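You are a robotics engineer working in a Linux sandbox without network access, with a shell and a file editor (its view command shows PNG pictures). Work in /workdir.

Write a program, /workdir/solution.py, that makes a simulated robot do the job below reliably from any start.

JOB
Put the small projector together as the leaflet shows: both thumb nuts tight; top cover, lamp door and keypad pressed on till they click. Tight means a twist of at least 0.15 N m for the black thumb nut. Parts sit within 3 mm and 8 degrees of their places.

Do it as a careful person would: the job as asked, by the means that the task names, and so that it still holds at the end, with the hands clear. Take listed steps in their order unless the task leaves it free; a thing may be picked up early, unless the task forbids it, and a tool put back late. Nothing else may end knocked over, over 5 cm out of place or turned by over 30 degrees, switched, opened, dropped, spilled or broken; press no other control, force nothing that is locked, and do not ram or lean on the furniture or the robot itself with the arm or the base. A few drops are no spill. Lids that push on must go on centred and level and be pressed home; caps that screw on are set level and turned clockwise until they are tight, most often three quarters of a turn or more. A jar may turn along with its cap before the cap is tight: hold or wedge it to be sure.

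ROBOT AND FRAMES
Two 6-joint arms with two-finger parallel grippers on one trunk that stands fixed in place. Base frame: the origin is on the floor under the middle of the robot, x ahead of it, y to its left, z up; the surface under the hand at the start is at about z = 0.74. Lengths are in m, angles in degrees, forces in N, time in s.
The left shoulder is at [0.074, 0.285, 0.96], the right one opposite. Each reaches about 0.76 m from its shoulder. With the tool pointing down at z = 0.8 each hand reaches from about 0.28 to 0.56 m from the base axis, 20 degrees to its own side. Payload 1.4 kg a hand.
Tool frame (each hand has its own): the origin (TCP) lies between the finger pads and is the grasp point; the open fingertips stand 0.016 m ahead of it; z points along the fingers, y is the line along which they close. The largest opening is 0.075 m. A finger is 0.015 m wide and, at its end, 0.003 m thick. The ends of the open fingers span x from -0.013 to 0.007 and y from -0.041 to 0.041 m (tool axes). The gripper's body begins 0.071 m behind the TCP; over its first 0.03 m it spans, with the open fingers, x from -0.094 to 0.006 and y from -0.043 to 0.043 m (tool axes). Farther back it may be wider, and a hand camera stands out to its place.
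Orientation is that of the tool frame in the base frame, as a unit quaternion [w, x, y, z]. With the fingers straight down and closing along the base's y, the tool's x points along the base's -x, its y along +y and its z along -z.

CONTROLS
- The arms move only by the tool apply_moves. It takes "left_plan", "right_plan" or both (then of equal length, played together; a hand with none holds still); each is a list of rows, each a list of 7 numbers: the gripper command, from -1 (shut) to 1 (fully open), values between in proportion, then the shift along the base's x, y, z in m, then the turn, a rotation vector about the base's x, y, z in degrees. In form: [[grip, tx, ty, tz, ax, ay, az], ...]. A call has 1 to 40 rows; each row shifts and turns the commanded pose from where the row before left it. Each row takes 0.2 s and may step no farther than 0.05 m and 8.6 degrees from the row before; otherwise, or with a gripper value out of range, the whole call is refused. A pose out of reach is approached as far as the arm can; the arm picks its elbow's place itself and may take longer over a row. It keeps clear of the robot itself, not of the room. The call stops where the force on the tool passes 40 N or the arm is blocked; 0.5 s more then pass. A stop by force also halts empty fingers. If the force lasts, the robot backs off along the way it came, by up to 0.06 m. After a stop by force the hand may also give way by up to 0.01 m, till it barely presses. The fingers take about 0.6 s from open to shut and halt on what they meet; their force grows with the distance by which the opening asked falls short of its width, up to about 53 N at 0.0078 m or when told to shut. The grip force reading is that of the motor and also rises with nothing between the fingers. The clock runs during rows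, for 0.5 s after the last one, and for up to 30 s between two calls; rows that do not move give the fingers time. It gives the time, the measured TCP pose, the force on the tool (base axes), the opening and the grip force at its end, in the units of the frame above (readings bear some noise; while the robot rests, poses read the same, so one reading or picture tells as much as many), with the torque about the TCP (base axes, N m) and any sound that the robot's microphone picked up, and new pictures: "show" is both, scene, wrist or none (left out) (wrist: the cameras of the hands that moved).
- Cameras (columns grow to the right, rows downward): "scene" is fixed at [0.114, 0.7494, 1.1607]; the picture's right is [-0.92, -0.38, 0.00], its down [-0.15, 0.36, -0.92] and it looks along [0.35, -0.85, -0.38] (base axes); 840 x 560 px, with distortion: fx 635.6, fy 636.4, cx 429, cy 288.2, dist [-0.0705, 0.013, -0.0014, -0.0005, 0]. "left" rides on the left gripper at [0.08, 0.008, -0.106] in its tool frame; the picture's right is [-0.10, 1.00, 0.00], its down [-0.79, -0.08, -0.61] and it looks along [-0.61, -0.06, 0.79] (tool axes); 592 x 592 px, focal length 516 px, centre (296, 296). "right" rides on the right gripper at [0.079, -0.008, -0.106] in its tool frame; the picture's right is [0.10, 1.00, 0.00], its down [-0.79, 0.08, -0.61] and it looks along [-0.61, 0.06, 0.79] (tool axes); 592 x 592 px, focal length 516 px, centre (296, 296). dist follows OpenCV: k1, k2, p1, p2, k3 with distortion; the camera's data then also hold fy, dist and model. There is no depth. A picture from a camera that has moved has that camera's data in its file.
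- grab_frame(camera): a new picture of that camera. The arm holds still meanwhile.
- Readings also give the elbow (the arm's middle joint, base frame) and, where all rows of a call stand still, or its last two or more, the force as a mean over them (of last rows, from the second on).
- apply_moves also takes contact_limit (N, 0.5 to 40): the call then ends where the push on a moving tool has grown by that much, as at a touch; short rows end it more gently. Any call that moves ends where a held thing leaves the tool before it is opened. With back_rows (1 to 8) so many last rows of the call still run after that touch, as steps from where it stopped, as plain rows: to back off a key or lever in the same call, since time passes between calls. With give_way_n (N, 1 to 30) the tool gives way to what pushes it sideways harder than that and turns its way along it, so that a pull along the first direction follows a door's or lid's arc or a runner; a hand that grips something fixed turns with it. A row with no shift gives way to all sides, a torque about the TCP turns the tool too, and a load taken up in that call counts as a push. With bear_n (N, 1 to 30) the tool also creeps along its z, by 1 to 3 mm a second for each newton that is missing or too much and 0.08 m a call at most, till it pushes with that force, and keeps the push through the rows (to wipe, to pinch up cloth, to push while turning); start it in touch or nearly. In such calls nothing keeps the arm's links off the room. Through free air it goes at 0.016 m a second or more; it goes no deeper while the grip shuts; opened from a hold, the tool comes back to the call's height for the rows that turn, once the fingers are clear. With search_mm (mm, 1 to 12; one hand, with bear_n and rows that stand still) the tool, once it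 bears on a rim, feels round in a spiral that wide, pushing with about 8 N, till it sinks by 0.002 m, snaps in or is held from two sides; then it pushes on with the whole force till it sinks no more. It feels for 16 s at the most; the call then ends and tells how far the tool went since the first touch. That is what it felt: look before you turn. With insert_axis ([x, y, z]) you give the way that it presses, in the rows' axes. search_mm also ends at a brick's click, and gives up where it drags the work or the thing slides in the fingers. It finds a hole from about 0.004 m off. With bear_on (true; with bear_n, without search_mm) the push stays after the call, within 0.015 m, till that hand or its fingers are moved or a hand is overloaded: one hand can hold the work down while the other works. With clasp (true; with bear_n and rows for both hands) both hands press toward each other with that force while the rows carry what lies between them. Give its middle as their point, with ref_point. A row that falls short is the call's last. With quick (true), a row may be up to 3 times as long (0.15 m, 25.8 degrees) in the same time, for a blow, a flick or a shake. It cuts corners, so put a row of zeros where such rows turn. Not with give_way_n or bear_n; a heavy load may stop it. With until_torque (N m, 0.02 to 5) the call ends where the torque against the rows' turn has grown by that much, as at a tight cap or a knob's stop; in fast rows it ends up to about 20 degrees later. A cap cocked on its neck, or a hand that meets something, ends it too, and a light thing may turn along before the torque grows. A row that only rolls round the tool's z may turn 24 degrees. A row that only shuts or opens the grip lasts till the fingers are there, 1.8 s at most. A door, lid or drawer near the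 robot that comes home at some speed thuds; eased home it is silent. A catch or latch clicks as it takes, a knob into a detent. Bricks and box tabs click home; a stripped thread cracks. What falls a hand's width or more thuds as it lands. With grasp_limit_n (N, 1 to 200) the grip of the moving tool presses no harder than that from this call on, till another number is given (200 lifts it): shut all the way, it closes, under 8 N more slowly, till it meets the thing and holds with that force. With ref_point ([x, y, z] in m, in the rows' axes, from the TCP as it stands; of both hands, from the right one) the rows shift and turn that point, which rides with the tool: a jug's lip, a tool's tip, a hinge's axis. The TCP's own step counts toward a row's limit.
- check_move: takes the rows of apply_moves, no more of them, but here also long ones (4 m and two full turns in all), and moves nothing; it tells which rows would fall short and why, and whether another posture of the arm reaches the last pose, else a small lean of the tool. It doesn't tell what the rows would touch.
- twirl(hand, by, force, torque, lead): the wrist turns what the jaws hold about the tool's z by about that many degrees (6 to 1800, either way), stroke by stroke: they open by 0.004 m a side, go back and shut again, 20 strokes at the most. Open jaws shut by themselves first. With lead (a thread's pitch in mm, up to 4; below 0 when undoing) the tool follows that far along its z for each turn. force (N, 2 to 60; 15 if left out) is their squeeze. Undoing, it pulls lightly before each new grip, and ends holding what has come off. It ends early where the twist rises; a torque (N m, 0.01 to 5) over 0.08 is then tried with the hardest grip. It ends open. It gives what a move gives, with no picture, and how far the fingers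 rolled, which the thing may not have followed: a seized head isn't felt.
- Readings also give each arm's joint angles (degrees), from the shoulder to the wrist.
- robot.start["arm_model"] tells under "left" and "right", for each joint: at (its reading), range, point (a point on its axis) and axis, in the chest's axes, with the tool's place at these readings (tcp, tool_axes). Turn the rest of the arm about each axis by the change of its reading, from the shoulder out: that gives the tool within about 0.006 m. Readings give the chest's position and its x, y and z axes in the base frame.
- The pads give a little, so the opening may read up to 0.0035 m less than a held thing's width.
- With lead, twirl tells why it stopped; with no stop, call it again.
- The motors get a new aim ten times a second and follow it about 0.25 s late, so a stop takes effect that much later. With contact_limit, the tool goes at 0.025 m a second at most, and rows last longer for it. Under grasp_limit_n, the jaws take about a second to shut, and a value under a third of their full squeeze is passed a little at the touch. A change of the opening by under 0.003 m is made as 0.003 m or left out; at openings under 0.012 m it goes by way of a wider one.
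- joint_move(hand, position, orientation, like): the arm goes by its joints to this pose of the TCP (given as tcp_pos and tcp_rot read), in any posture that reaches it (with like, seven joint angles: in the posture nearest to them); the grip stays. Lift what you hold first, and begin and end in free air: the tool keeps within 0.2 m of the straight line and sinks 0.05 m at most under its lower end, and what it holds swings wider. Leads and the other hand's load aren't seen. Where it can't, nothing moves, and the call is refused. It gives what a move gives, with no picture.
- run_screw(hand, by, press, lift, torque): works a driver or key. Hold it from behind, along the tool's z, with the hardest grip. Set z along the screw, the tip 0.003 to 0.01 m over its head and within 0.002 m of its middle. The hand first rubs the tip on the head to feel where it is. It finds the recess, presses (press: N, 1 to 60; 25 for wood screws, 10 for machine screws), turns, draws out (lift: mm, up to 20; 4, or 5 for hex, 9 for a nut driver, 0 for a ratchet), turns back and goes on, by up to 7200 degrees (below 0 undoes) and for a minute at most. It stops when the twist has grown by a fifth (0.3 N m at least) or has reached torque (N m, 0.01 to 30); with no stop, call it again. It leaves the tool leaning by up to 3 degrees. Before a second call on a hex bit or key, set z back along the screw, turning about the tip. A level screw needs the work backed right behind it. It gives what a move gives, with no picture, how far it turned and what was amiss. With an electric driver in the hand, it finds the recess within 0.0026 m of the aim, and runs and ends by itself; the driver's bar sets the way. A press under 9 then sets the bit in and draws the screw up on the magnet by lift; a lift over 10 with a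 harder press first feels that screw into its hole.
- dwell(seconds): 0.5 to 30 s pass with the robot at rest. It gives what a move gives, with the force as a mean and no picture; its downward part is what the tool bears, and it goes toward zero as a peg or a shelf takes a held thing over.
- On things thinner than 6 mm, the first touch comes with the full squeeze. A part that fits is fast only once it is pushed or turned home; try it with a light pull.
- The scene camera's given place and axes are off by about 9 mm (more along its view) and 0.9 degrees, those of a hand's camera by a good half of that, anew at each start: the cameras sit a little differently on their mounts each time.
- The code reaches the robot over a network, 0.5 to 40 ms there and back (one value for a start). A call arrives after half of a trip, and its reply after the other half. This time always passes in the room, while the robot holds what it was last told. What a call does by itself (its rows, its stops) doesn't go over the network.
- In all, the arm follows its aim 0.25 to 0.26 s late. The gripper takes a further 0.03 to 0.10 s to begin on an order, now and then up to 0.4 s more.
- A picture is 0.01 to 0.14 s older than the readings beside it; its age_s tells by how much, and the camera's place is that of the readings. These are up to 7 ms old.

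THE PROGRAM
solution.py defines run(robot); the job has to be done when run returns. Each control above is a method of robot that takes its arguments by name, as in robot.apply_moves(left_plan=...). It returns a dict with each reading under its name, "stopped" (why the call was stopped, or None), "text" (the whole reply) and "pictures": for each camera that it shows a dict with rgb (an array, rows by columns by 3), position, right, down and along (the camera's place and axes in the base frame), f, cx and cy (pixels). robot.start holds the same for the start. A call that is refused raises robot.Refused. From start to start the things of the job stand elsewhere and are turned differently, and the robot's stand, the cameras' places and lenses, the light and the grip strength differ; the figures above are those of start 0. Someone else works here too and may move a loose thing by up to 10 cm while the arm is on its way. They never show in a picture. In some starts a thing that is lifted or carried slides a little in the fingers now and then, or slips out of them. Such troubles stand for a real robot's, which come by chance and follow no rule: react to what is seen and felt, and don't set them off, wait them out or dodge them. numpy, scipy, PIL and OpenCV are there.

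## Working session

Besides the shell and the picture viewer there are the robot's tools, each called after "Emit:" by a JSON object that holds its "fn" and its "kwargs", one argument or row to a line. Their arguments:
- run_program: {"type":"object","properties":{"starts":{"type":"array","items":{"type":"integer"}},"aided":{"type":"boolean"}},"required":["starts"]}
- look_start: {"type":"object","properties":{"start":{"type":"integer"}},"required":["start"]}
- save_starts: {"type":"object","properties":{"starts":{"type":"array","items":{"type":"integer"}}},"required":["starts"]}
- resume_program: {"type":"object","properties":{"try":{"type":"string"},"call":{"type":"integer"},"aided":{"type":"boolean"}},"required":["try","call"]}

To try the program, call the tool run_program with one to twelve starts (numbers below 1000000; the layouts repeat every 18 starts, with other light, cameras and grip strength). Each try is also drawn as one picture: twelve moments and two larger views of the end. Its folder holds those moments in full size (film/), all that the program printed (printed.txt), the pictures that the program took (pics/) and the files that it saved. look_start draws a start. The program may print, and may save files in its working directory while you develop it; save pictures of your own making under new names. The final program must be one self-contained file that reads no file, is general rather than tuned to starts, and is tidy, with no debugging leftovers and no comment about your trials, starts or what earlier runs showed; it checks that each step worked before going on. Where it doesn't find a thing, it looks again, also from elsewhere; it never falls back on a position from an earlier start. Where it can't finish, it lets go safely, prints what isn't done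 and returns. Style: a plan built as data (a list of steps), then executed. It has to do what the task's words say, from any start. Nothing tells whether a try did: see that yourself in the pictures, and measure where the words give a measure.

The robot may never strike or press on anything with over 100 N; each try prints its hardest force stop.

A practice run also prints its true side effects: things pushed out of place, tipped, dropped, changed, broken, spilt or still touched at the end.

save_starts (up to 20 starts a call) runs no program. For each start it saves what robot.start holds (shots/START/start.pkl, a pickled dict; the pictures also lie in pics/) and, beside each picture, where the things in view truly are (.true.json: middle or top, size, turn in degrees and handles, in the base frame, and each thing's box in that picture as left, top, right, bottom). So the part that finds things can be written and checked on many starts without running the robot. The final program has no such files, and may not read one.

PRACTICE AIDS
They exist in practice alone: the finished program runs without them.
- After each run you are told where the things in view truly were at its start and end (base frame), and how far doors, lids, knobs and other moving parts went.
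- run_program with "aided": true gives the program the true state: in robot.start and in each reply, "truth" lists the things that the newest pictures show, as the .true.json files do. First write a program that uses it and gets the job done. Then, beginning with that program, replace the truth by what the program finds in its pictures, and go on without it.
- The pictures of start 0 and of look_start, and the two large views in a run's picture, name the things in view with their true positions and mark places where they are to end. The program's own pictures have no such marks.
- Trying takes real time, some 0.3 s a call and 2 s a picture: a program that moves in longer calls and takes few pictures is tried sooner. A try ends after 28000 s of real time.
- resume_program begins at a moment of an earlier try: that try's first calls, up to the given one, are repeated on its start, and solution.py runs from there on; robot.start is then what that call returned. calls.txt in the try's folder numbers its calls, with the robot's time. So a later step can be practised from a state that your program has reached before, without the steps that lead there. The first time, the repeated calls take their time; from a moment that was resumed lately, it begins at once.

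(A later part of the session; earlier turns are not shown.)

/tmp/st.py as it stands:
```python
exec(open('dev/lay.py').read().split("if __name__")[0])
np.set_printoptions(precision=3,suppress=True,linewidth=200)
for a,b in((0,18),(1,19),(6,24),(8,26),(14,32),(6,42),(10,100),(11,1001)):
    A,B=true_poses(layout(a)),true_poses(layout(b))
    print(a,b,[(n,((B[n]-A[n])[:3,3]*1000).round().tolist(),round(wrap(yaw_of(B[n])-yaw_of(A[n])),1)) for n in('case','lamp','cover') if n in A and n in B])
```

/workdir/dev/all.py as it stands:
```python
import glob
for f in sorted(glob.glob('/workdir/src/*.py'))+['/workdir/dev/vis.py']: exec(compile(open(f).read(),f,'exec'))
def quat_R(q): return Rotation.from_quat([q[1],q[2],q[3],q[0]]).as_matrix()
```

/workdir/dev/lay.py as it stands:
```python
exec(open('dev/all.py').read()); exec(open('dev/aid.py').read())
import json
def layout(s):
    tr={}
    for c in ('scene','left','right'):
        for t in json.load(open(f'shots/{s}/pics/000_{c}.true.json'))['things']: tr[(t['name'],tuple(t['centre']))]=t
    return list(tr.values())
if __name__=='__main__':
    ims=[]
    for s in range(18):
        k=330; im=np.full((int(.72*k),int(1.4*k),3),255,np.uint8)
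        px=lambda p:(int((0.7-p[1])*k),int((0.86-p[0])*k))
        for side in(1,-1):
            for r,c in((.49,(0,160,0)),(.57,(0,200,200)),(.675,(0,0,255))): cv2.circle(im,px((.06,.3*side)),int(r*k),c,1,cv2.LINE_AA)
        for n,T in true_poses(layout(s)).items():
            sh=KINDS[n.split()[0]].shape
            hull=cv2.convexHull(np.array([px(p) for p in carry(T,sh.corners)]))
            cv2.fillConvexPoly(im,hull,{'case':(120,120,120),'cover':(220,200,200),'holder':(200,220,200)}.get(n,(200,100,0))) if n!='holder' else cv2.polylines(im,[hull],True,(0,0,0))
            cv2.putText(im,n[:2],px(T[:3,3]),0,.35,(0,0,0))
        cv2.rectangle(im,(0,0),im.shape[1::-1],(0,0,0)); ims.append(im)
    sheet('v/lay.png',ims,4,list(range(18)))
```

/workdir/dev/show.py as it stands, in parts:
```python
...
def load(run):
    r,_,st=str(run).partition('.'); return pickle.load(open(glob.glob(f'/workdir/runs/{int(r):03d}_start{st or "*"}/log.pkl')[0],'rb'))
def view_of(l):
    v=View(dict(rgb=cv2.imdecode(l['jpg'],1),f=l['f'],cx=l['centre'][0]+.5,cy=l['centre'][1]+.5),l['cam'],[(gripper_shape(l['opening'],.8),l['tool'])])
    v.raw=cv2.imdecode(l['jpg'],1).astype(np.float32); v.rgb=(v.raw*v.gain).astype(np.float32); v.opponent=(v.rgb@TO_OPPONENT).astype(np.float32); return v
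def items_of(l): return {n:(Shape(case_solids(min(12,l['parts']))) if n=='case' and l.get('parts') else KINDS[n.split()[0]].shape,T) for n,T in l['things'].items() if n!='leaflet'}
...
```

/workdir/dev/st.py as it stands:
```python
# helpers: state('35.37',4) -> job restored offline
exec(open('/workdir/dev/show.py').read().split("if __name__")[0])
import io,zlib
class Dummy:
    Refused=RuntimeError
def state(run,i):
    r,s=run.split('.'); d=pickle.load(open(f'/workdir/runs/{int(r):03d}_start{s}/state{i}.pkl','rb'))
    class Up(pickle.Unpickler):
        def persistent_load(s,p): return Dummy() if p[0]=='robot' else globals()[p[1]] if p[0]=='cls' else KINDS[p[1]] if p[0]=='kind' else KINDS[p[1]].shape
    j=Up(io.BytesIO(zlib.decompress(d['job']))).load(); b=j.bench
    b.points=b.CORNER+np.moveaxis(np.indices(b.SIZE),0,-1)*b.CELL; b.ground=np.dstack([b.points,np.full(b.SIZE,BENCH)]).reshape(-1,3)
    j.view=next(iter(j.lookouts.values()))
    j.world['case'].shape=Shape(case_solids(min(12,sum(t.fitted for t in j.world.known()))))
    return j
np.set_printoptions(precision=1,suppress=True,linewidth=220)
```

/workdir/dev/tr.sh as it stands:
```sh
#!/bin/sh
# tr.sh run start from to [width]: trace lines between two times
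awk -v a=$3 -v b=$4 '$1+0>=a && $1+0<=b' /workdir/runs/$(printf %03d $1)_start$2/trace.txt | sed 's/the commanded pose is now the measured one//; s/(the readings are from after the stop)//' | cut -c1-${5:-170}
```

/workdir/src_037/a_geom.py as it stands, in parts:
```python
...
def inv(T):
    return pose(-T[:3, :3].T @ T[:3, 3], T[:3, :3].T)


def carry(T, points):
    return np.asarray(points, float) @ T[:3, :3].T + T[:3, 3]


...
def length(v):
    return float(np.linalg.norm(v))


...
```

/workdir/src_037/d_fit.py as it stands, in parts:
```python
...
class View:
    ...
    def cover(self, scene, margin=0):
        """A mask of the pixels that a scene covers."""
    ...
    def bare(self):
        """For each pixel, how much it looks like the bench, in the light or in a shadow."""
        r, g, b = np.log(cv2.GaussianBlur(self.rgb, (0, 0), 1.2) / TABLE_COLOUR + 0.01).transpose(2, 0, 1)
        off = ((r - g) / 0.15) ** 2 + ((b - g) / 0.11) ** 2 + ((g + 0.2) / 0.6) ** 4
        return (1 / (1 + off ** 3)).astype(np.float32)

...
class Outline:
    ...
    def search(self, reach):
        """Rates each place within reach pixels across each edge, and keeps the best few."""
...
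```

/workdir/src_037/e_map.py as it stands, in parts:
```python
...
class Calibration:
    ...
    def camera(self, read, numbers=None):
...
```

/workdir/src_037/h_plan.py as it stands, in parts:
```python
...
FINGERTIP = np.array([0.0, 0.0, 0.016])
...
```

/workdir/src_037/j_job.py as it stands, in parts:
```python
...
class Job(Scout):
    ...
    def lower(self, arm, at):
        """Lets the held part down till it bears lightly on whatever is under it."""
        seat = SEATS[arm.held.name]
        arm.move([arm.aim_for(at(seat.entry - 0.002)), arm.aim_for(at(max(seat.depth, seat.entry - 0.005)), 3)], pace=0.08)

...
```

View /workdir/v/s.jpg

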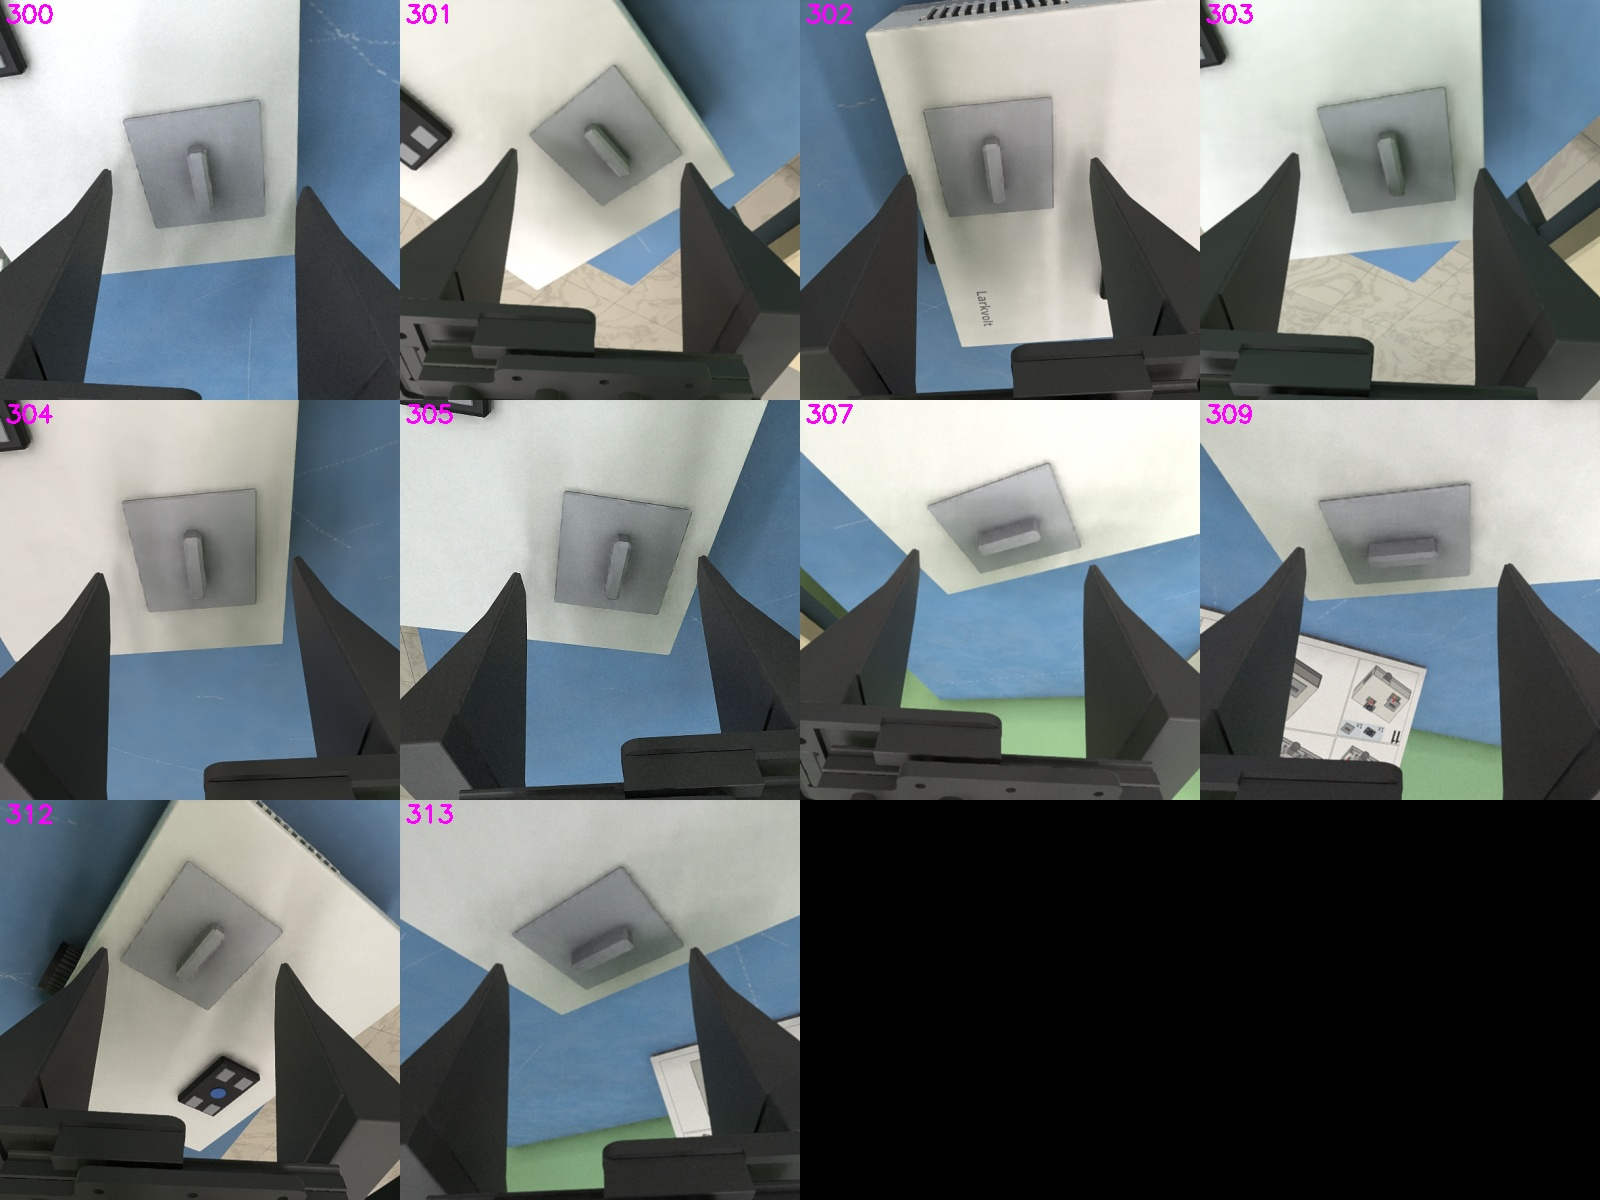

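```bash
cd /workdir && dev/tr.sh 37 302 1570 1660 200; echo; dev/tr.sh 37 304 500 530 200;  echo; dev/tr.sh 37 304 665 715 200
```

```text
1570.9     stroke 70 0.17 (0,) [4, 8, 7] [-0.7 -1.  -1.8 -1.   0.5 -0. ] 5.9 0.24 20.8
1573.8     see#174 case 0.81/0.61/351 d0.6,0.2 | keypad 0.88/0.79/389 d0.4,0.0 | nut 2 0.78/0.69/103 d0.1,0.0
1578.7     settled [1.  0.5 0.5 0.3 0.  0.2] 5s
1580.4     closed 21.8 26.3
1583.3     stroke 35 0.35 (1,) [4, 8, 7] [-0.3  1.1 -3.5 -0.3  0.  -0. ] 4.3 0.42 20.5
1586.1 STEP 18 put on the top cover call 1031
1591.5     scan#175 left case:2.2 lamp:2.0 ballast:1.7 blower:2.5 optics:2.0 wheel:2.2 cover:3.0 fan:2.0 spacer 1:1.9 holder:2.7 | missing 0
1594.4     scan#176 left case:2.2 blower:2.5 lamp:2.0 fan:2.0 holder:2.7 | missing 0
1594.4   PICK cover left at [693.  281.5] tilt 44 w 33 
1598.9     see#177 cover 0.84/0.82/659 d2.3,0.3
1602.1     settled [ 0.1 -0.6  0.7 -0.1 -0.  -0.3] 3s
1603.0     descended [-0.4  0.1  1.4 -0.1 -0.1 -0.2]
1604.2     closed 32.8 46.2
1605.1     see#178 cover 0.79/0.71/392 d1.0,0.2
1605.1   SET cover [520.   0.] -120 lean 0
1610.6     see#179 cover 0.72/0.69/394 d0.2,0.1 | case 0.21/0.28/58 d1.4,0.1 REJ
1613.7     settled [ 0.9 -1.2  0.2 -0.3 -0.3 -0.3] 3s
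1615.6     descended [ 0.  -0.9 -1.   0.1  0.1 -0.2]
1620.2   FORGET case
1620.2     see#180 case 0.28/0.34/101 d1.3,0.0 REJ | cover 0.81/0.79/619 d0.1,0.0
1620.2   FIND case ['case']
1624.3     scan#181 left filter:2.6 case:1.8 optics:2.0 lamp:2.0 ballast:1.7 blower:2.5 cover:3.0 video:1.7 door:2.6 keypad:2.2 fan:2.0 nut 1:1.8 nut 2:1.8 wheel:2.2 | missing 0
1624.3   PICK cover left at [519.4  -0.3] tilt -10 w 17 
1633.5     see#182 case 0.82/0.56/148 d2.4,0.2 | cover 0.95/0.90/324 d1.3,0.1
1638.3     settled [-0.6  0.8 -2.   0.1  0.3  0.2] 5s
1640.0     descended [-0.3  0.1 -0.6  0.   0.2  0.2]
1641.1     closed 16.6 51.0
1642.0     see#183 cover 0.78/0.74/288 d2.6,0.4 | case 0.80/0.64/151 d1.3,0.1
1642.0   INSERT cover left tilt -10
1654.3     see#184 cover 0.63/0.62/332 d0.3,0.9 | case 0.77/0.73/152 d0.8,0.2 | nut 1 0.44/0.45/96 d0.1,0.1

 502.9     see#61 cover 0.92/0.92/136 d1.6,0.1 | blower 0.87/0.84/524 d0.9,0.1 | keypad 0.74/0.75/74 d0.5,0.0 | nut 1 0.93/0.90/49 d0.3,0.2 | nut 2 0.93/0.92/81 d0.0,0.1
 502.9   PICK blower left at [424.6 -47.6] tilt 0 w 46 
 519.4   FORGET blower
 519.4     see#62 blower 0.01/0.02/527 d0.0,0.0 REJ | nut 1 0.94/0.91/149 d0.0,0.1 | nut 2 0.83/0.74/125 d0.1,0.2
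 519.4   TROUBLE the blower is not where it was
 519.4   RECOVER blower
 521.1   FIND case ['blower']
 526.9     scan#63 left filter:3.4 blower:2.4 ballast:1.7 video:1.7 keypad:2.3 mains:1.8 nut 2:1.6 spacer 2:2.0 cover:2.9 nut 1:2.0 spacer 1:1.8 holder:2.1 | missing 0
 526.9   PICK blower left at [369.1 -66.7] tilt 0 w 46 

 668.5     settled [-0.6 -0.2 -1.2  0.1  0.2  0.2] 6s
 670.1     descended [-4.6  0.8 -4.9 -0.1  1.5  0.3]
 671.3     closed 12.7 32.2
 672.2     see#79 mains~ 0.64/0.60/753 d4.7,1.8
 672.2   SET mains [400. 192.] 180 lean 0
 679.3     see#80 mains 0.52/0.44/777 d0.1,0.8 | case 0.77/0.79/50 d1.5,0.1 | video 0.98/0.96/209 d0.2,0.0 | keypad 0.94/0.86/173 d0.6,0.1
 683.5     settled [ 0.4  0.6  0.4  0.2  0.3 -0.1] 4s
 685.4     descended [-0.5 -0.4 -1.2 -0.2  0.4 -0. ]
 691.4     see#81 case 0.40/0.54/75 d0.3,0.1 | video 0.28/0.32/107 d0.1,0.0 REJ | mains 0.17/0.06/813 d1.3,3.6 REJ | keypad 0.67/0.56/249 d0.0,0.0
 691.4   TROUBLE the mains board is not where it was
 691.4   RECOVER mains
 691.4   FORGET mains
 692.9   FIND case ['mains']
 696.2     scan#82 right case:2.2 lamp:2.1 optics:2.1 ballast:1.7 blower:2.4 video:1.7 keypad:2.3 mains:1.6 nut 2:1.6 wheel:2.5 cover:2.9 door:2.6 fan:2.0 | missing 0
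 696.2   PICK mains left at [420.3 194.6] tilt 0 w 26 
 706.1     see#83 case 0.84/0.75/131 d1.4,0.1 | cover 0.95/0.91/153 d0.7,0.1 | video 0.89/0.86/900 d0.4,0.1 | mains 0.88/0.81/900 d1.2,0.2 | keypad 0.91/0.85/217 d0.1,0.0
 709.5     settled [-0.2  0.6 -0.2  0.  -0.  -0.2] 3s
 710.6     descended [-0.6 -0.  -0.   0.  -0.  -0.2]
 712.0     closed 25.6 27.0
 712.7     see#84 mains 0.83/0.71/835 d1.3,0.2 | case 0.95/0.83/222 s9 d2.3,0.2 | cover 0.95/0.94/44 d0.4,0.1 | video 0.86/0.85/425 d0.4,0.1 | keypad 0.82/0.70/189 d0.2,0.0
 712.7   INSERT mains left tilt -0
```

```bash
cd /workdir && dev/tr.sh 37 307 835 935 170; echo;  dev/tr.sh 37 307 1070 1185 170; echo; dev/tr.sh 37 302 280 296 200
```

```text
 836.6     see#111 holder 0.86/0.74/107 d2.2,0.1 | nut 1 0.94/0.92/115 s21 d1.3,0.6 | nut 2 0.94/0.89/103 d0.5,0.3 | spacer 2 1.00/1.00/110 d1.3,0.2
 840.6     settled [-0.2  0.  -1.2 -0.1  0.2  0.2] 4s
 842.3     descended [0.9 0.7 0.7 0.2 0.1 0.2]
 843.8     closed 10.9 28.3
 844.6     see#112 spacer 2 0.45/0.44/67 d0.3,0.4 | holder 0.80/0.70/110 d2.0,0.1 | nut 1 0.92/0.88/120 d1.1,0.0 | nut 2 0.91/0.89/96 d0.6,0.3
 844.6   INSERT spacer 2 right tilt 0
 852.6       ! apply_moves {} {'stopped': 'stopped in row 34 (right hand): the held thing left the tool; '}
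 852.6   TROUBLE stopped in row 34 (right hand): the held thing left the tool; 
 852.6   RECOVER None
 852.6   FORGET spacer 2
 855.5   FIND case ['spacer 2']
 859.0     scan#113 right mains:2.1 case:2.3 lamp:2.3 optics:1.9 ballast:1.5 blower:2.6 filter:2.3 wheel:1.8 speaker:2.2 cover:2.9 fan:2.1 spacer 1:1.9 holder:2.0 | missi
 862.6     scan#114 right mains:2.1 case:2.3 ballast:1.5 lamp:2.3 optics:1.9 blower:2.6 video:2.0 keypad:2.5 filter:2.3 nut 2:1.7 wheel:1.8 spacer 2:1.5 speaker:2.2 cover
 862.6   PICK spacer 2 right at [ 638.4 -144.9] tilt 40 w 24 
 867.8     see#115 spacer 2 0.87/0.80/57 d2.8,1.5
 874.1     settled [ 0.7  0.2  1.5  0.1 -0.1 -0. ] 6s
 875.1     descended [ 1.3  0.5 -0.1  0.1 -0.  -0. ]
 876.4     closed 23.5 27.3
 877.2     see#116 
 877.2   SET spacer 2 [434.4  42. ] -120 lean 90
 882.1     see#117 cover 0.78/0.26/145 d0.7,0.1 REJ | holder 0.63/0.23/174 d0.5,0.1 REJ | video 0.82/0.80/194 d4.1,0.3 | door 0.86/0.87/29 d0.2,0.0 | keypad 0.82/0.79/233
 885.5     settled [-0.5 -0.  -1.1 -0.  -0.1  0.1] 3s
 886.7     descended [ 0.2  0.6 -0.6  0.  -0.2  0.1]
 889.5     see#118 cover 0.53/0.39/169 d1.3,0.1 | holder 0.61/0.43/201 d1.3,0.1 | video 0.75/0.72/267 d1.2,0.2 | door 0.95/0.92/394 d0.3,0.0 | nut 1 0.98/0.98/177 s9 d0.4
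 889.5   PICK spacer 2 right at [432.6  41.5] tilt -34 w 12 
 897.3     see#119 holder 0.94/0.92/318 s11 d3.3,0.3 | nut 1 0.94/0.92/106 s10 d1.6,0.2 | spacer 2 1.00/1.00/100 s14 d4.5,1.0
 904.1     settled [-1.1 -1.3 -0.2 -0.4  0.1  0.1] 7s
 905.0     descended [-0.2 -0.1 -0.   0.2 -0.2 -0. ]
 906.4     closed 10.4 31.1
 907.3     see#120 spacer 2 0.97/0.95/45 d2.3,0.6 | holder 0.97/0.96/222 s12 d2.6,0.2 | nut 1 0.87/0.80/127 s13 d1.1,0.3 | nut 2 0.94/0.92/80 d0.9,0.2
 907.3   SET spacer 2 [ 496. -504.] 75 lean 0
 916.5     see#121 spacer 2 0.54/0.58/45 d0.1,0.1 | case 0.53/0.52/188 d1.1,0.1
 919.7     settled [-0.1 -0.8 -0.5 -0.   0.1  0.1] 3s
 920.9     descended [-0.8 -0.1 -0.1 -0.1  0.1  0.1]
 924.0     see#122 case 0.47/0.45/254 d0.6,0.0 | spacer 2 0.81/0.71/95 d0.7,0.0
 924.0   PICK spacer 2 right at [ 497.3 -503.5] tilt 0 w 12 
 929.5     see#123 case 0.88/0.89/133 d1.4,0.1 | spacer 2 1.00/0.99/134 d2.0,0.2

1072.1     see#139 nut 1 0.94/0.94/85 d0.8,0.4 | holder 0.86/0.63/358 d2.1,0.2
1075.3     settled [ 0.9 -1.3  1.1 -0.3 -0.1 -0.3] 3s
1076.5     descended [-0.4 -1.7  0.5 -0.3 -0.1 -0.3]
1079.2     see#140 holder 0.72/0.44/195 d1.1,0.1 | nut 1 0.93/0.89/126 d1.6,0.1
1079.2   PICK nut 1 right at [423.1  50. ] tilt -0 w 22 
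1099.0   FORGET nut 1
1099.0     see#141 holder 0.70/0.41/112 d0.3,0.0 | nut 1 0.01/0.08/112 d0.0,0.0 REJ | nut 2 0.93/0.88/91 d0.2,0.1
1099.0   TROUBLE the thumb nut is not where it was
1099.0   RECOVER nut 1
1100.6   FIND case ['nut 1']
1107.3     scan#142 right cover:2.9 door:2.7 keypad:2.5 nut 1:1.8 nut 2:1.7 holder:2.0 | missing 0
1107.3   PICK nut 1 left at [519.2  43.1] tilt 25 w 22 
1119.2     see#143 case 0.67/0.70/28 d0.8,0.0 | holder 0.69/0.70/163 d1.5,0.2 | nut 1~ 0.99/0.99/161 d2.1,2.4
1124.5     settled [ 0.2  0.1  1.7 -0.1 -0.1 -0.1] 5s
1125.4     descended [-1.   0.1  0.8 -0.1 -0.1 -0.1]
1127.0     closed 20.7 26.4
1127.7     see#144 nut 1 0.90/0.90/105 d0.3,0.4 | holder 0.74/0.37/472 d1.5,0.3 REJ
1127.7   SET nut 1 [424.  48.] -90 lean 0
1132.9     see#145 nut 1 0.95/0.94/105 d0.1,0.2 | cover 0.64/0.24/79 d1.6,0.1 REJ | holder 0.64/0.60/419 d2.0,0.1 | nut 2 0.94/0.93/38 s13 d1.5,0.4
1136.1     settled [ 0.6 -0.7 -0.6  0.3  0.2  0.1] 3s
1137.3     descended [ 0.7 -0.5  0.8  0.3  0.2  0.1]
1140.2     see#146 holder 0.48/0.26/272 d1.1,0.1 REJ | nut 1 0.99/0.98/153 d0.8,0.3 | nut 2 0.91/0.85/32 d1.0,0.2
1140.2   PICK nut 1 right at [422.2  47.4] tilt 0 w 22 
1154.4     see#147 holder 0.86/0.77/104 d1.6,0.1 | nut 1 0.92/0.86/112 d1.0,0.1 | nut 2 0.93/0.89/76 d0.7,0.3
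1159.3     settled [-0.4  0.1 -2.  -0.1  0.2  0.3] 5s
1161.0     descended [ 0.1  0.5  1.3  0.1 -0.1  0.2]
1162.4     closed 21.8 26.4
1163.2     see#148 nut 1 0.82/0.75/78 d0.5,0.3 | holder 0.81/0.74/112 d1.9,0.1 | nut 2 0.89/0.87/62 s12 d2.1,0.3
1163.2   INSERT nut 1 right tilt 1
1174.3     see#149 nut 1 0.84/0.81/73 d0.4,0.3 | case 0.97/0.97/338 d1.4,0.1
1179.4     settled [ 2.7 -1.   3.3 -0.4 -0.5 -0.2] 5s
1179.4     see#150 nut 1 0.93/0.93/80 d0.6,0.1 | case 0.97/0.96/302 d0.9,0.1
1182.8     settled [ 0.7 -0.1  1.  -0.2 -0.2  0. ] 3s
1184.7     touches [ 2.2  2.8 -3.  -0.   0.5  0.1]

 290.9   FORGET optics
 290.9     see#36 holder 0.92/0.83/203 d0.2,0.0 | optics 0.02/0.03/706 d0.1,0.0 REJ | mains 0.81/0.78/599 d0.4,0.0 | lamp 0.95/0.94/343 d0.2,0.0 | fan 0.97/0.96/324 d0.1,0.0 | blower 0.98/0.97/286 d0.
 290.9   TROUBLE the optical unit is not where it was
 290.9   RECOVER optics
 292.3   FIND case ['optics']
```

```bash
cd /workdir && python dev/show.py 37.302 179 180 -c=2 && cp v/s.jpg v/a.jpg && dev/tr.sh 37 304 650 668 200 && python dev/show.py 37.304 78 79 80 81 -c=4 && python - <<'E'
import cv2,numpy as np
a=cv2.imread('/workdir/v/a.jpg');b=cv2.imread('/workdir/v/s.jpg')
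w=1800
a=cv2.resize(a,(w*2//3,int(a.shape[0]*w*2/3/a.shape[1])));b=cv2.resize(b,(w,int(b.shape[0]*w/b.shape[1])))
a=np.pad(a,((0,0),(0,w-a.shape[1]),(0,0)))
cv2.imwrite('/workdir/v/s.jpg',np.vstack([a,b]))
E
```

```text
 650.8     see#77 case 0.93/0.93/703 d0.5,0.1 | video 0.84/0.83/262 d0.2,0.0 | ballast 0.60/0.59/373 d1.6,2.1 | keypad 0.88/0.85/191 d0.5,0.1
 650.8     seated [ 0.4  1.3 -1.   2.  -0.6 -0.2]
 650.8 STEP 8 fit the mains board call 434
 650.8   PICK mains right at [ 693.6 -270.8] tilt 44 w 13 
 663.0     see#78 mains 0.71/0.67/900 d1.7,0.2
```

View /workdir/v/s.jpg

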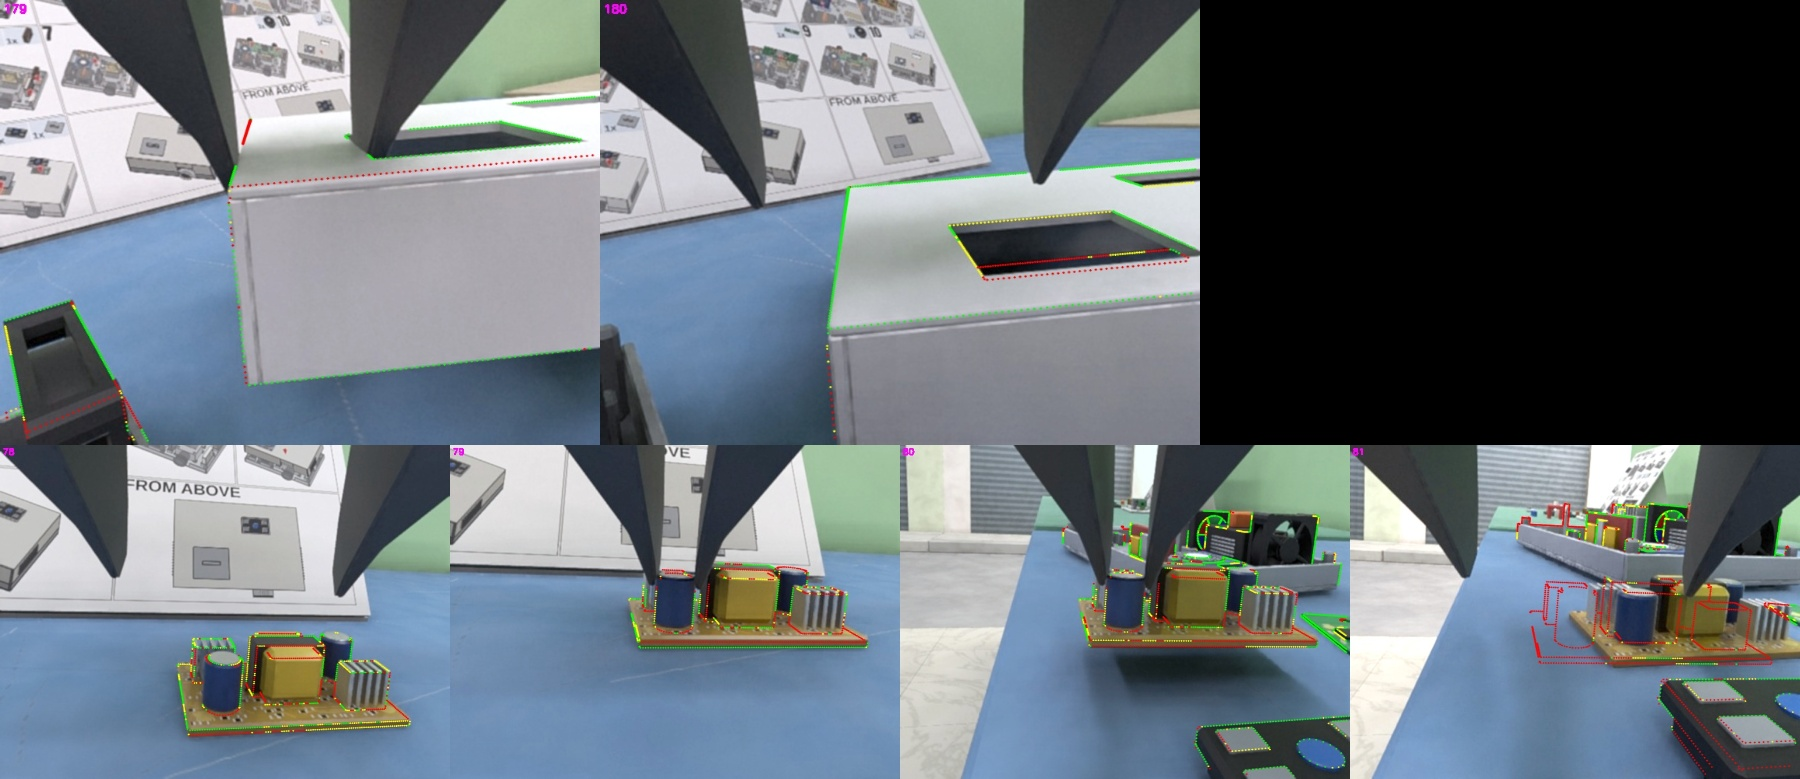

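```bash
cd /workdir && sed -n 1,90p src/f_room.py; cat > t.py <<'E'
exec(open('/workdir/dev/st.py').read())
import glob,re
for d in sorted(glob.glob('runs/03[3-7]_*')):
    L=open(d+'/trace.txt').read().split('\n')
    for i,l in enumerate(L):
        if 'PICK mains' in l and ('w 13' in l or 'w 22' in l):
            log=pickle.load(open(d+'/log.pkl','rb'))
            blk=L[i:i+14]; sees=[int(re.search(r'see#(\d+)',x).group(1)) for x in blk if 'see#' in x]
            e=log[sees[1]]; G=inv(e['things']['mains'])@e['tool']
            tip=carry(G,FINGERTIP)*1000; y=G[:3,1]; a=np.degrees(np.arctan2(y[1],y[0]))%180
            print(d[5:],l.split('tilt')[1],'tip',tip,'angle %.0f'%a,[x.split('descended')[1] for x in blk if 'descended' in x][:1],[x.split('mains')[1][:26] for x in blk if 'see#' in x and 'mains' in x][1:4])
E
python t.py
```

```text
# ------------------------------------------------------------ room for the hand

FULL_OPENING = 0.075
MARGINS = (1, 2, 3, 4, 6, 9)
SQUEEZE_COST = {0: np.inf, 1: 7.0, 2: 2.2, 3: 0.9, 4: 0.4, 6: 0.15, 9: 0.0}
CAMERA_SPOT = np.array([0.08, 0.0, -0.106])


def hand_points():
    """Points on the fingers (y as of a shut hand) and on the rail and the camera, with room to spare."""
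    sections = np.array(FINGER_SECTIONS)[::-1]
    finger = []
    for z in [*np.arange(16, -30, -3.0), *np.arange(-32, -65, -6.0)]:
        x0, x1, y0, y1 = (np.interp(z, sections[:, 0], column) for column in sections[:, 1:].T)
        step = 3.0 if z > -30 else 6.0
        finger += [(x, y1, z) for x in np.linspace(x0, x1, int((x1 - x0) / step) + 2)]
        finger += [(x, y, z) for x in (x0, x1) for y in np.linspace(y0, y1, int((y1 - y0) / step) + 2)[:-1]]
    rail = [(x, y, z) for x in range(-102, 23, 8) for y in range(-72, 73, 8) for z in (-56, -90) if z == -56 or x > 10]
    camera = np.mgrid[-12:13:8, -28:29:8, -22:3:8].reshape(3, -1).T @ ry(-37.7).T + CAMERA_SPOT * 1000
    return np.array(finger) / 1000, np.vstack([rail, camera]) / 1000


FINGER_POINTS, BODY_POINTS = hand_points()


def gripper_points(opening):
    finger = FINGER_POINTS + (0, opening / 2, 0)
    return np.vstack([finger, finger * (1, -1, 1), BODY_POINTS])


def box_points(shape, step=0.02):
    """Points throughout the box round a shape."""
    lines = [np.linspace(a, b, int((b - a) / step) + 2) for a, b in zip(shape.low, shape.high)]
    return np.stack(np.meshgrid(*lines), -1).reshape(-1, 3)


class Relief:
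    """The heights of a scene in cells of 1 mm, widened by each of the margins and, for travel, by more."""

    def __init__(self, scene, ground=BENCH):
        tops = []
        for shape, T in scene:
            tops += np.split(carry(T, shape.corners), shape.starts[1:])
        everything = np.vstack(tops + [[(0.4, 0, 0)]] * (not tops))[:, :2]
        self.corner = everything.min(0) - 0.03
        self.size = np.ceil((everything.max(0) + 0.03 - self.corner) * 1000).astype(int)
        heights = np.full(self.size[::-1], ground, np.float32)
        for top in sorted(tops, key=lambda top: top[:, 2].max()):
            outline = cv2.convexHull(np.rint((top[:, :2] - self.corner) * 16000).astype(np.int32))
            cv2.fillConvexPoly(heights, outline, float(top[:, 2].max()), shift=4)
        self.layers = []
        for margin in range(1, MARGINS[-1] + 1):
            if margin in MARGINS:
                self.layers.append(heights)
            heights = cv2.dilate(heights, cv2.getStructuringElement(cv2.MORPH_CROSS if margin % 2 else cv2.MORPH_RECT, (3, 3)))
        self.wide, self.top = cv2.dilate(heights, np.ones((25, 25), np.uint8)), float(heights.max())

    def cells(self, points):
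        x, y = np.clip(np.rint((points[:, :2] - self.corner) * 1000).astype(int), 0, self.size - 1).T
        return y, x

    def clearance(self, points):
        """About how many mm the points keep from the scene, also while they rise straight up."""
        points = points[points[:, 2] < self.top + 0.003]
        cells, passed = self.cells(points), 0
        for margin, layer in zip(MARGINS, self.layers):
            if np.any(points[:, 2] < layer[cells] + min(margin, 6) * 0.00025):
                break
            passed = margin
        return passed

    def rise(self, points):
        """How far the points must rise to be above all that is near them."""
        return float(np.max(self.wide[self.cells(points)] - points[:, 2]))


def scene_view(picture):
    K = np.array([[picture["f"], 0, picture["cx"]], [0, picture.get("fy", picture["f"]), picture["cy"]], [0, 0, 1]])
    plain = K.copy()
    plain[1, 1] = picture["f"]
    rgb = cv2.undistort(np.asarray(picture["rgb"]), K, np.asarray(picture.get("dist", np.zeros(5)), float), None, plain)
    return View({**picture, "rgb": rgb}, camera_pose(picture))


class Bench:
    """A grid that tells where the bench may be, where things may stand on it, and where it is bare."""

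    CELL, CORNER, SIZE = 0.004, np.array([0.16, -0.72]), (200, 360)
034_start35  44 w 13  tip [25.6  8.  11.4] angle 151 [' [ 0.9  0.   3.4  0.2 -0.4  0.4]'] [' 0.62/697 d0.9,1.4 | case ', ' 0.64/707 d0.3,0.5 | holde', ' 0.54/891 d3.0,0.1 | speak']
035_start50  56 w 13  tip [24.6 15.3 15.5] angle 30 [' [ 0.2  1.1  0.7  0.1 -0.1  0. ]'] [' 0.44/0.41/620 d0.3,0.5', ' 0.52/0.52/616 d0.2,0.2 | ', ' 0.45/0.42/633 d3.6,0.2 RE']
036_start61  48 w 13  tip [27.8  7.7 10.4] angle 15 [' [ 0.8  0.9  5.3  0.1 -0.1  0.1]'] [' 0.55/0.45/638 d0.5,0.8', ' 0.47/0.36/617 d0.6,0.5 | ', ' 0.58/0.47/801 d2.9,0.3']
036_start68  56 w 13  tip [23.9 16.6 13.7] angle 30 [' [-1.6  0.7  1.9  0.2  0.4 -0.1]'] [' 0.47/0.45/642 d0.5,1.0', ' 0.52/0.50/495 d0.5,1.4 | ']
037_start300  37 w 13  tip [25.4 12.5 13.7] angle 45 [' [ 1.   0.7  1.1  0.  -0.2  0.3]'] [' 0.65/0.55/748 d0.1,0.5', ' 0.54/0.48/752 d0.1,0.1 | ', ' 0.74/0.71/895 d2.8,0.1 | ']
037_start301  48 w 13  tip [27.7  8.6 14.7] angle 15 [' [ 1.5 -0.1  0.8  0.1 -0.4  0.1]'] [' 0.59/0.49/712 d0.3,0.5', ' 0.45/0.33/695 s10 d1.6,1.', ' 0.65/0.59/761 d1.0,0.3 | ']
037_start302  56 w 13  tip [25.1 14.4 15.4] angle 30 [' [ 1.   1.7  1.1 -0.2 -0.1 -0.1]'] [' 0.56/0.53/502 d0.4,0.4', ' 0.62/0.62/501 d0.2,0.3 | ', ' 0.51/0.49/672 d3.3,0.6 | ']
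037_start304  44 w 13  tip [25.9  5.8 21. ] angle 166 [' [-4.6  0.8 -4.9 -0.1  1.5  0.3]'] ['~ 0.64/0.60/753 d4.7,1.8', ' 0.52/0.44/777 d0.1,0.8 | ', ' 0.17/0.06/813 d1.3,3.6 RE']
037_start305  46 w 13  tip [23.5  8.9 12.5] angle 120 [' [-0.4  0.   0.2  0.1 -0.1 -0.1]'] [' 0.61/0.40/624 d0.4,1.2', ' 0.54/0.49/626 d0.3,0.4 | ', ' 0.58/0.51/852 d3.2,1.5 | ']
037_start313  48 w 13  tip [28.4  5.8 16.5] angle 15 [' [-0.4  0.3 -0.6 -0.1  0.1 -0.1]'] [' 0.58/0.51/694 d0.5,0.6', ' 0.55/0.46/695 d0.4,1.1', ' 0.67/0.60/786 d1.4,0.4']
```

```bash
cd /workdir && cat > t.py <<'E'
import glob,re,numpy as np
rows=[]
for d in sorted(glob.glob('runs/03[4-7]_*')):
    L=open(d+'/trace.txt').read().split('\n')
    for i,l in enumerate(L):
        if ' PICK ' in l:
            blk=L[i+1:i+12]
            k=next((k for k,x in enumerate(blk) if 'PICK' in x or 'TROUBLE' in x or 'descended' in x),None)
            if k is None or 'descended' not in blk[k]: continue
            m=np.array(blk[k].split('[')[1].strip(' ]').split(),float)
            nxt=[x.strip()[:60] for x in L[i+k+2:i+k+12] if 'TROUBLE' in x or 'closed' in x]
            rows.append((m[2],d[5:],l.strip(),m,nxt))
z=np.array([r[0] for r in rows]); print(len(z),np.percentile(z,[0.5,1,2,5,50,95,99,99.5]))
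for r in sorted(rows,key=lambda r:r[0])[:16]: print(r[1],r[2],r[3],r[4])
print()
for r in sorted(rows,key=lambda r:-r[0])[:6]: print(r[1],r[2],r[3],r[4])
E
python t.py | cut -c1-230
```

```text
887 [-3.184 -1.814 -1.3   -1.1    0.1    1.6    3.1    3.614]
036_start61 443.5   PICK mains right at [ 703.4 -283.1] tilt 44 w 27 [-5.4 -1.  -7.5 -0.2  1.2 -0.2] ['460.9     closed 0.0 0.0', '460.9   TROUBLE the mains board is not where it was']
034_start38 1743.2   PICK cover right at [445.2 -80.6] tilt -1 w 27 [-0.5  1.1 -6.9  0.2  0.   0.3] ['1754.4     closed 0.0 1.5', '1754.4   TROUBLE the top cover is not where it was']
036_start61 468.3   PICK mains right at [ 704.7 -282.3] tilt 56 w 27 [-6.7 -0.1 -6.5 -0.2  1.7  0.3] ['479.4     closed 21.1 25.2', '479.4   TROUBLE the mains board is not where it was']
037_start304 650.8   PICK mains right at [ 693.6 -270.8] tilt 44 w 13 [-4.6  0.8 -4.9 -0.1  1.5  0.3] ['671.3     closed 12.7 32.2', '691.4   TROUBLE the mains board is not where it was']
034_start34 437.8   PICK mains right at [ 692.8 -278.3] tilt 38 w 27 [-3.4 -0.  -3.7  0.   1.2  0. ] ['453.5     closed 27.5 26.7', '481.4   TROUBLE the mains board is not where it was']
034_start38 529.9   PICK ballast right at [ 466.9 -642.3] tilt -34 w 56 [ 0.   1.1 -2.5  0.1 -0.1  0.1] ['544.7     closed 55.2 26.0']
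034_start47 505.4   PICK mains right at [ 641.9 -308. ] tilt 38 w 27 [-4.3 -0.1 -2.5  0.2  1.   0.1] ['518.5     closed 27.6 26.6', '543.5   TROUBLE the mains board is not where it was']
037_start301 158.0   PICK case right at [596.1 -66.6] tilt -10 w 3 [-1.3  0.6 -2.1 -0.   0.1  0.3] ['171.2     closed 2.7 55.1']
034_start41 309.1   PICK fan right at [ 520.8 -425. ] tilt 10 w 50 [-1.4  0.2 -1.9  0.   0.   0.2] ['325.0     closed 49.3 26.6']
035_start65 232.9   PICK optics right at [ 664.5 -528.8] tilt 54 w 56 [-0.5  1.  -1.8  0.1  0.2  0. ] ['250.1     closed 55.9 27.1']
036_start63 152.1   PICK case right at [ 506.8 -174.4] tilt 0 w 3 [-1.4 -0.5 -1.8  0.   0.2  0.1] ['168.4     closed 2.6 53.7']
037_start304 599.6   PICK ballast left at [472.7 -24.7] tilt -10 w 12 [-2.4  1.9 -1.8  0.2  0.4  0.1] ['621.2     closed 11.8 23.5']
035_start60 526.4   PICK mains right at [ 572.4 -364.2] tilt 10 w 26 [-0.9  0.7 -1.7  0.3  0.1  0.1] ['545.4     closed 25.5 29.8']
036_start55 892.4   PICK nut 1 right at [423.4  51.1] tilt -0 w 22 [-1.2 -1.5 -1.5 -0.3  0.5 -0. ] ['916.3     closed 21.6 26.4']
034_start40 137.4   PICK case right at [554.8 -84.4] tilt -0 w 3 [-1.  -0.7 -1.4 -0.   0.1 -0. ] ['149.4     closed 2.6 51.5']
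036_start68 214.1   PICK fan right at [ 600.8 -177.6] tilt 32 w 15 [-1.   1.  -1.4 -0.1 -0.1 -0.1] ['231.4     closed 14.4 30.0']

036_start61 486.4   PICK mains right at [ 708.5 -281.6] tilt 48 w 13 [ 0.8  0.9  5.3  0.1 -0.1  0.1] ['500.2     closed 13.0 28.3']
037_start307 384.4   PICK fan right at [715.4 -92.4] tilt 56 w 50 [ 1.3  1.4  5.3  0.5 -0.7  0. ] ['398.7     closed 49.5 25.6']
035_start37 486.0   PICK fan right at [728.6 -82.9] tilt 54 w 50 SKEW 52 [-0.1  0.2  3.9  0.1 -0.1 -0.2] ['499.7     closed 50.1 28.8']
035_start52 549.6   PICK spacer 1 right at [700.1 -73.2] tilt 56 w 12 [ 1.   2.2  3.9  0.2 -0.7  0.2] ['563.5     closed 10.5 28.0']
036_start58 479.6   PICK mains right at [ 746.9 -378.1] tilt 56 w 26 [ 2.2  0.2  3.7 -0.1 -0.6 -0.1] ['495.8     closed 25.6 31.0']
037_start304 914.3   PICK spacer 1 right at [701.9 -65.7] tilt 56 w 12 [ 0.2 -0.   3.5  0.2  0.1  0.1] ['934.5     closed 11.0 26.5']
```

```bash
cd /workdir && cat dev/show.py | head -40; cat > t.py <<'E'
exec(open('/workdir/dev/st.py').read())
log=pickle.load(open('runs/037_start302/log.pkl','rb'))
e=log[180]
import inspect
print([k for k in globals() if 'view' in k.lower()])
E
python t.py
```

```text
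# show.py run i j k ... : overlays of the believed poses on logged pictures
exec(open('/workdir/dev/all.py').read())
import glob
def load(run):
    r,_,st=str(run).partition('.'); return pickle.load(open(glob.glob(f'/workdir/runs/{int(r):03d}_start{st or "*"}/log.pkl')[0],'rb'))
def view_of(l):
    v=View(dict(rgb=cv2.imdecode(l['jpg'],1),f=l['f'],cx=l['centre'][0]+.5,cy=l['centre'][1]+.5),l['cam'],[(gripper_shape(l['opening'],.8),l['tool'])])
    v.raw=cv2.imdecode(l['jpg'],1).astype(np.float32); v.rgb=(v.raw*v.gain).astype(np.float32); v.opponent=(v.rgb@TO_OPPONENT).astype(np.float32); return v
def items_of(l): return {n:(Shape(case_solids(min(12,l['parts']))) if n=='case' and l.get('parts') else KINDS[n.split()[0]].shape,T) for n,T in l['things'].items() if n!='leaflet'}
if __name__=='__main__':
    a=[x for x in sys.argv[2:] if x[0]!='-']; o=dict(x[1:].split('=') for x in sys.argv[2:] if x[0]=='-')
    L=load(sys.argv[1]); ims=[]; box_=eval(o.get('box','(0,0,592,440)'))
    for i in a:
        if ':' in i: L=load(i.split(':')[0]); i=i.split(':')[1]
        l=L[int(i.rstrip('r'))]; ims.append(overlay(view_of(l),[] if i[-1]=='r' else list(items_of(l).values()),box_=box_,zoom=float(o.get('z',1.3))))
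    sheet('/workdir/v/s.jpg',ims,int(o.get('c',2)),a)
['View', 'scene_view', 'view_of']
```

```bash
cd /workdir && sed -n 1,120p src/d_fit.py
```

```text
# ------------------------------------------------- fitting models to pictures

BENCH = 0.74
TABLE_COLOUR = np.array([92.0, 125.0, 166.0])
SIDE_LIGHT = np.array([0.58, 0.6, 0.64])
TO_OPPONENT = np.array([[1 / 3, 1 / 3, 1 / 3], [1.0, -1.0, 0.0], [0.0, -1.0, 1.0]]).T


def disc(radius):
    return cv2.getStructuringElement(cv2.MORPH_ELLIPSE, (2 * radius + 1, 2 * radius + 1))


def lit(shape, T, faces, rays, camera):
    """Colours of the faces that a camera's rays meet: brighter the more they face up, and glossy at a glancing look."""
    normals, ways = shape.normals[faces] @ T[:3, :3].T, np.c_[rays, np.ones(len(rays))] @ camera[:3, :3].T
    gloss = 70 * (1 - np.abs(np.sum(normals * ways, 1)) / np.linalg.norm(ways, axis=1)) ** 5
    return shape.colours[faces] * (SIDE_LIGHT + (1 - SIDE_LIGHT) * np.clip(normals[:, 2:], -0.5, 1)) + gloss[:, None]


class View:
    """A hand camera's picture, with the camera's pose and the fingers that hide part of it."""

    def __init__(self, picture, camera, fingers=(), gain=None):
        self.f, self.centre = picture["f"], np.array([picture["cx"], picture["cy"]]) - 0.5
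        self.camera, self.fingers = camera, list(fingers)
        self.raw = cv2.GaussianBlur(np.asarray(picture["rgb"], np.float32), (0, 0), 0.7)
        self.size = self.raw.shape[1::-1]
        self.gain = self.balance(np.ones(3) if gain is None else gain)
        self.rgb = (self.raw * self.gain).astype(np.float32)
        self.opponent = (self.rgb @ TO_OPPONENT).astype(np.float32)

    def balance(self, otherwise):
        """Gains that give the bench its usual colour."""
        pixels = self.raw[::4, ::4].reshape(-1, 3) + 1
        r, g, b = pixels.T
        bench = (g > 45) & (r < 0.87 * g) & (r > 0.45 * g) & (b > 1.1 * g) & (b < 1.6 * g)
        if bench.sum() < 400:
            return otherwise
        shades = pixels[bench]
        brighter = shades[:, 1] >= np.percentile(shades[:, 1], 25)
        return TABLE_COLOUR / np.median(shades[brighter], 0)

    def pixels(self, points):
        """Pixels of points given in the camera's frame."""
        return points[:, :2] / np.maximum(points[:, 2:], 1e-3) * self.f + self.centre

    def project(self, points):
        return self.pixels(carry(inv(self.camera), np.atleast_2d(points)))

    def on_level(self, pixels, z):
        ways = np.c_[(np.atleast_2d(pixels) - self.centre) / self.f, np.ones(len(np.atleast_2d(pixels)))]
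        ways = ways @ self.camera[:3, :3].T
        reach = (z - self.camera[2, 3]) / np.minimum(ways[:, 2], -0.05)
        return self.camera[:3, 3] + ways * reach[:, None]

    def inside(self, pixels, margin=0.0):
        return np.all((pixels >= margin) & (pixels <= np.array(self.size) - 1 - margin), 1)

    def sample(self, image, pixels):
        grid = pixels.astype(np.float32)
        return cv2.remap(image, grid[..., 0], grid[..., 1], cv2.INTER_LINEAR, borderMode=cv2.BORDER_REPLICATE)

    def cover(self, scene, margin=0):
        """A mask of the pixels that a scene covers."""
        mask = np.zeros(self.size[::-1], np.uint8)
        for shape, T in scene:
            spots = np.clip(self.project(carry(T, shape.corners)), -4000, 4000).astype(np.int32)
            for corners in np.split(spots, shape.starts[1:]):
                cv2.fillConvexPoly(mask, cv2.convexHull(corners), 1)
        return cv2.dilate(mask, disc(margin)) > 0

    def hidden(self):
        """The pixels that the hand takes up."""
        mask = self.cover(self.fingers, 6)
        mask[int(0.8 * len(mask)):] = True
        return mask

    def bare(self):
        """For each pixel, how much it looks like the bench, in the light or in a shadow."""
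        r, g, b = np.log(cv2.GaussianBlur(self.rgb, (0, 0), 1.2) / TABLE_COLOUR + 0.01).transpose(2, 0, 1)
        off = ((r - g) / 0.15) ** 2 + ((b - g) / 0.11) ** 2 + ((g + 0.2) / 0.6) ** 4
        return (1 / (1 + off ** 3)).astype(np.float32)

    def without_colours(self):
        lean = copy.copy(self)
        lean.raw = lean.rgb = lean.opponent = None
        return lean

    def draw(self, pixels, scene):
        """Depth, scene index, face and colour that the scene shows at these pixels."""
        rays = (pixels - self.centre) / self.f
        depth, thing, face = np.full(len(rays), 9.0), np.full(len(rays), -1), np.full(len(rays), -1)
        colour = np.tile(TABLE_COLOUR * 0.88, (len(rays), 1))
        back = inv(self.camera)
        for index, (shape, T) in enumerate(scene):
            faces = shape.cast(back @ T, rays, depth)
            hit = faces >= 0
            thing[hit], face[hit] = index, faces[hit]
            colour[hit] = lit(shape, T, faces[hit], rays[hit], self.camera)
        return depth, thing, face, colour


SWELL = 0.6


class Outline:
    """The points on a thing's edges that a view should show, and what the picture has near them."""

    def __init__(self, view, shape, T, others=(), most=900):
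        self.view = view
        local = inv(view.camera) @ T
        e = shape.edge_points
        sight = e[:, :3] - inv(local)[:3, 3]
        front1, front2 = np.sum(sight * e[:, 6:9], 1) < 0, np.sum(sight * e[:, 9:12], 1) < 0
        rim = front1 != front2
        seen = carry(local, e[:, :3])
        keep = (rim | (front1 & front2 & (e[:, 12] == 0))) & (seen[:, 2] > 0.03) & view.inside(view.pixels(seen), 4)
```

```bash
cd /workdir && cat > t.py <<'E'
exec(open('/workdir/dev/st.py').read())
L=load('37.302'); l=L[180]; v=view_of(l); it=items_of(L[179]); case=it.pop('case'); it['cover']=items_of(l)['cover']
place=v.cover([case])&~v.hidden&~v.cover([x for n,x in it.items() if length(x[1][:3,3]-v.camera[:3,3])<.4 and carry(inv(v.camera),x[1][:3,3])[2]>0],3)
print(place.sum(),(v.bare[place]>.5).sum())
print(carry(inv(v.camera),carry(case[1],case[0].corners[:8])))
im=v.rgb.copy(); im[place]=im[place]*.5+(120,0,0); cv2.imwrite('v/s.jpg',im[...,::-1])
E
python t.py
```

```text
4657 1197
[[ 0.1 -0.1  0.1]
 [ 0.2 -0.1  0. ]
 [ 0.2 -0.1 -0.1]
 [-0.  -0.1  0. ]
 [ 0.1 -0.1  0.1]
 [ 0.2 -0.1  0. ]
 [ 0.2 -0.1 -0.1]
 [-0.  -0.1  0. ]][ WARN:0@0.765] global loadsave.cpp:1063 imwrite_ Unsupported depth image for selected encoder is fallbacked to CV_8U.
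```

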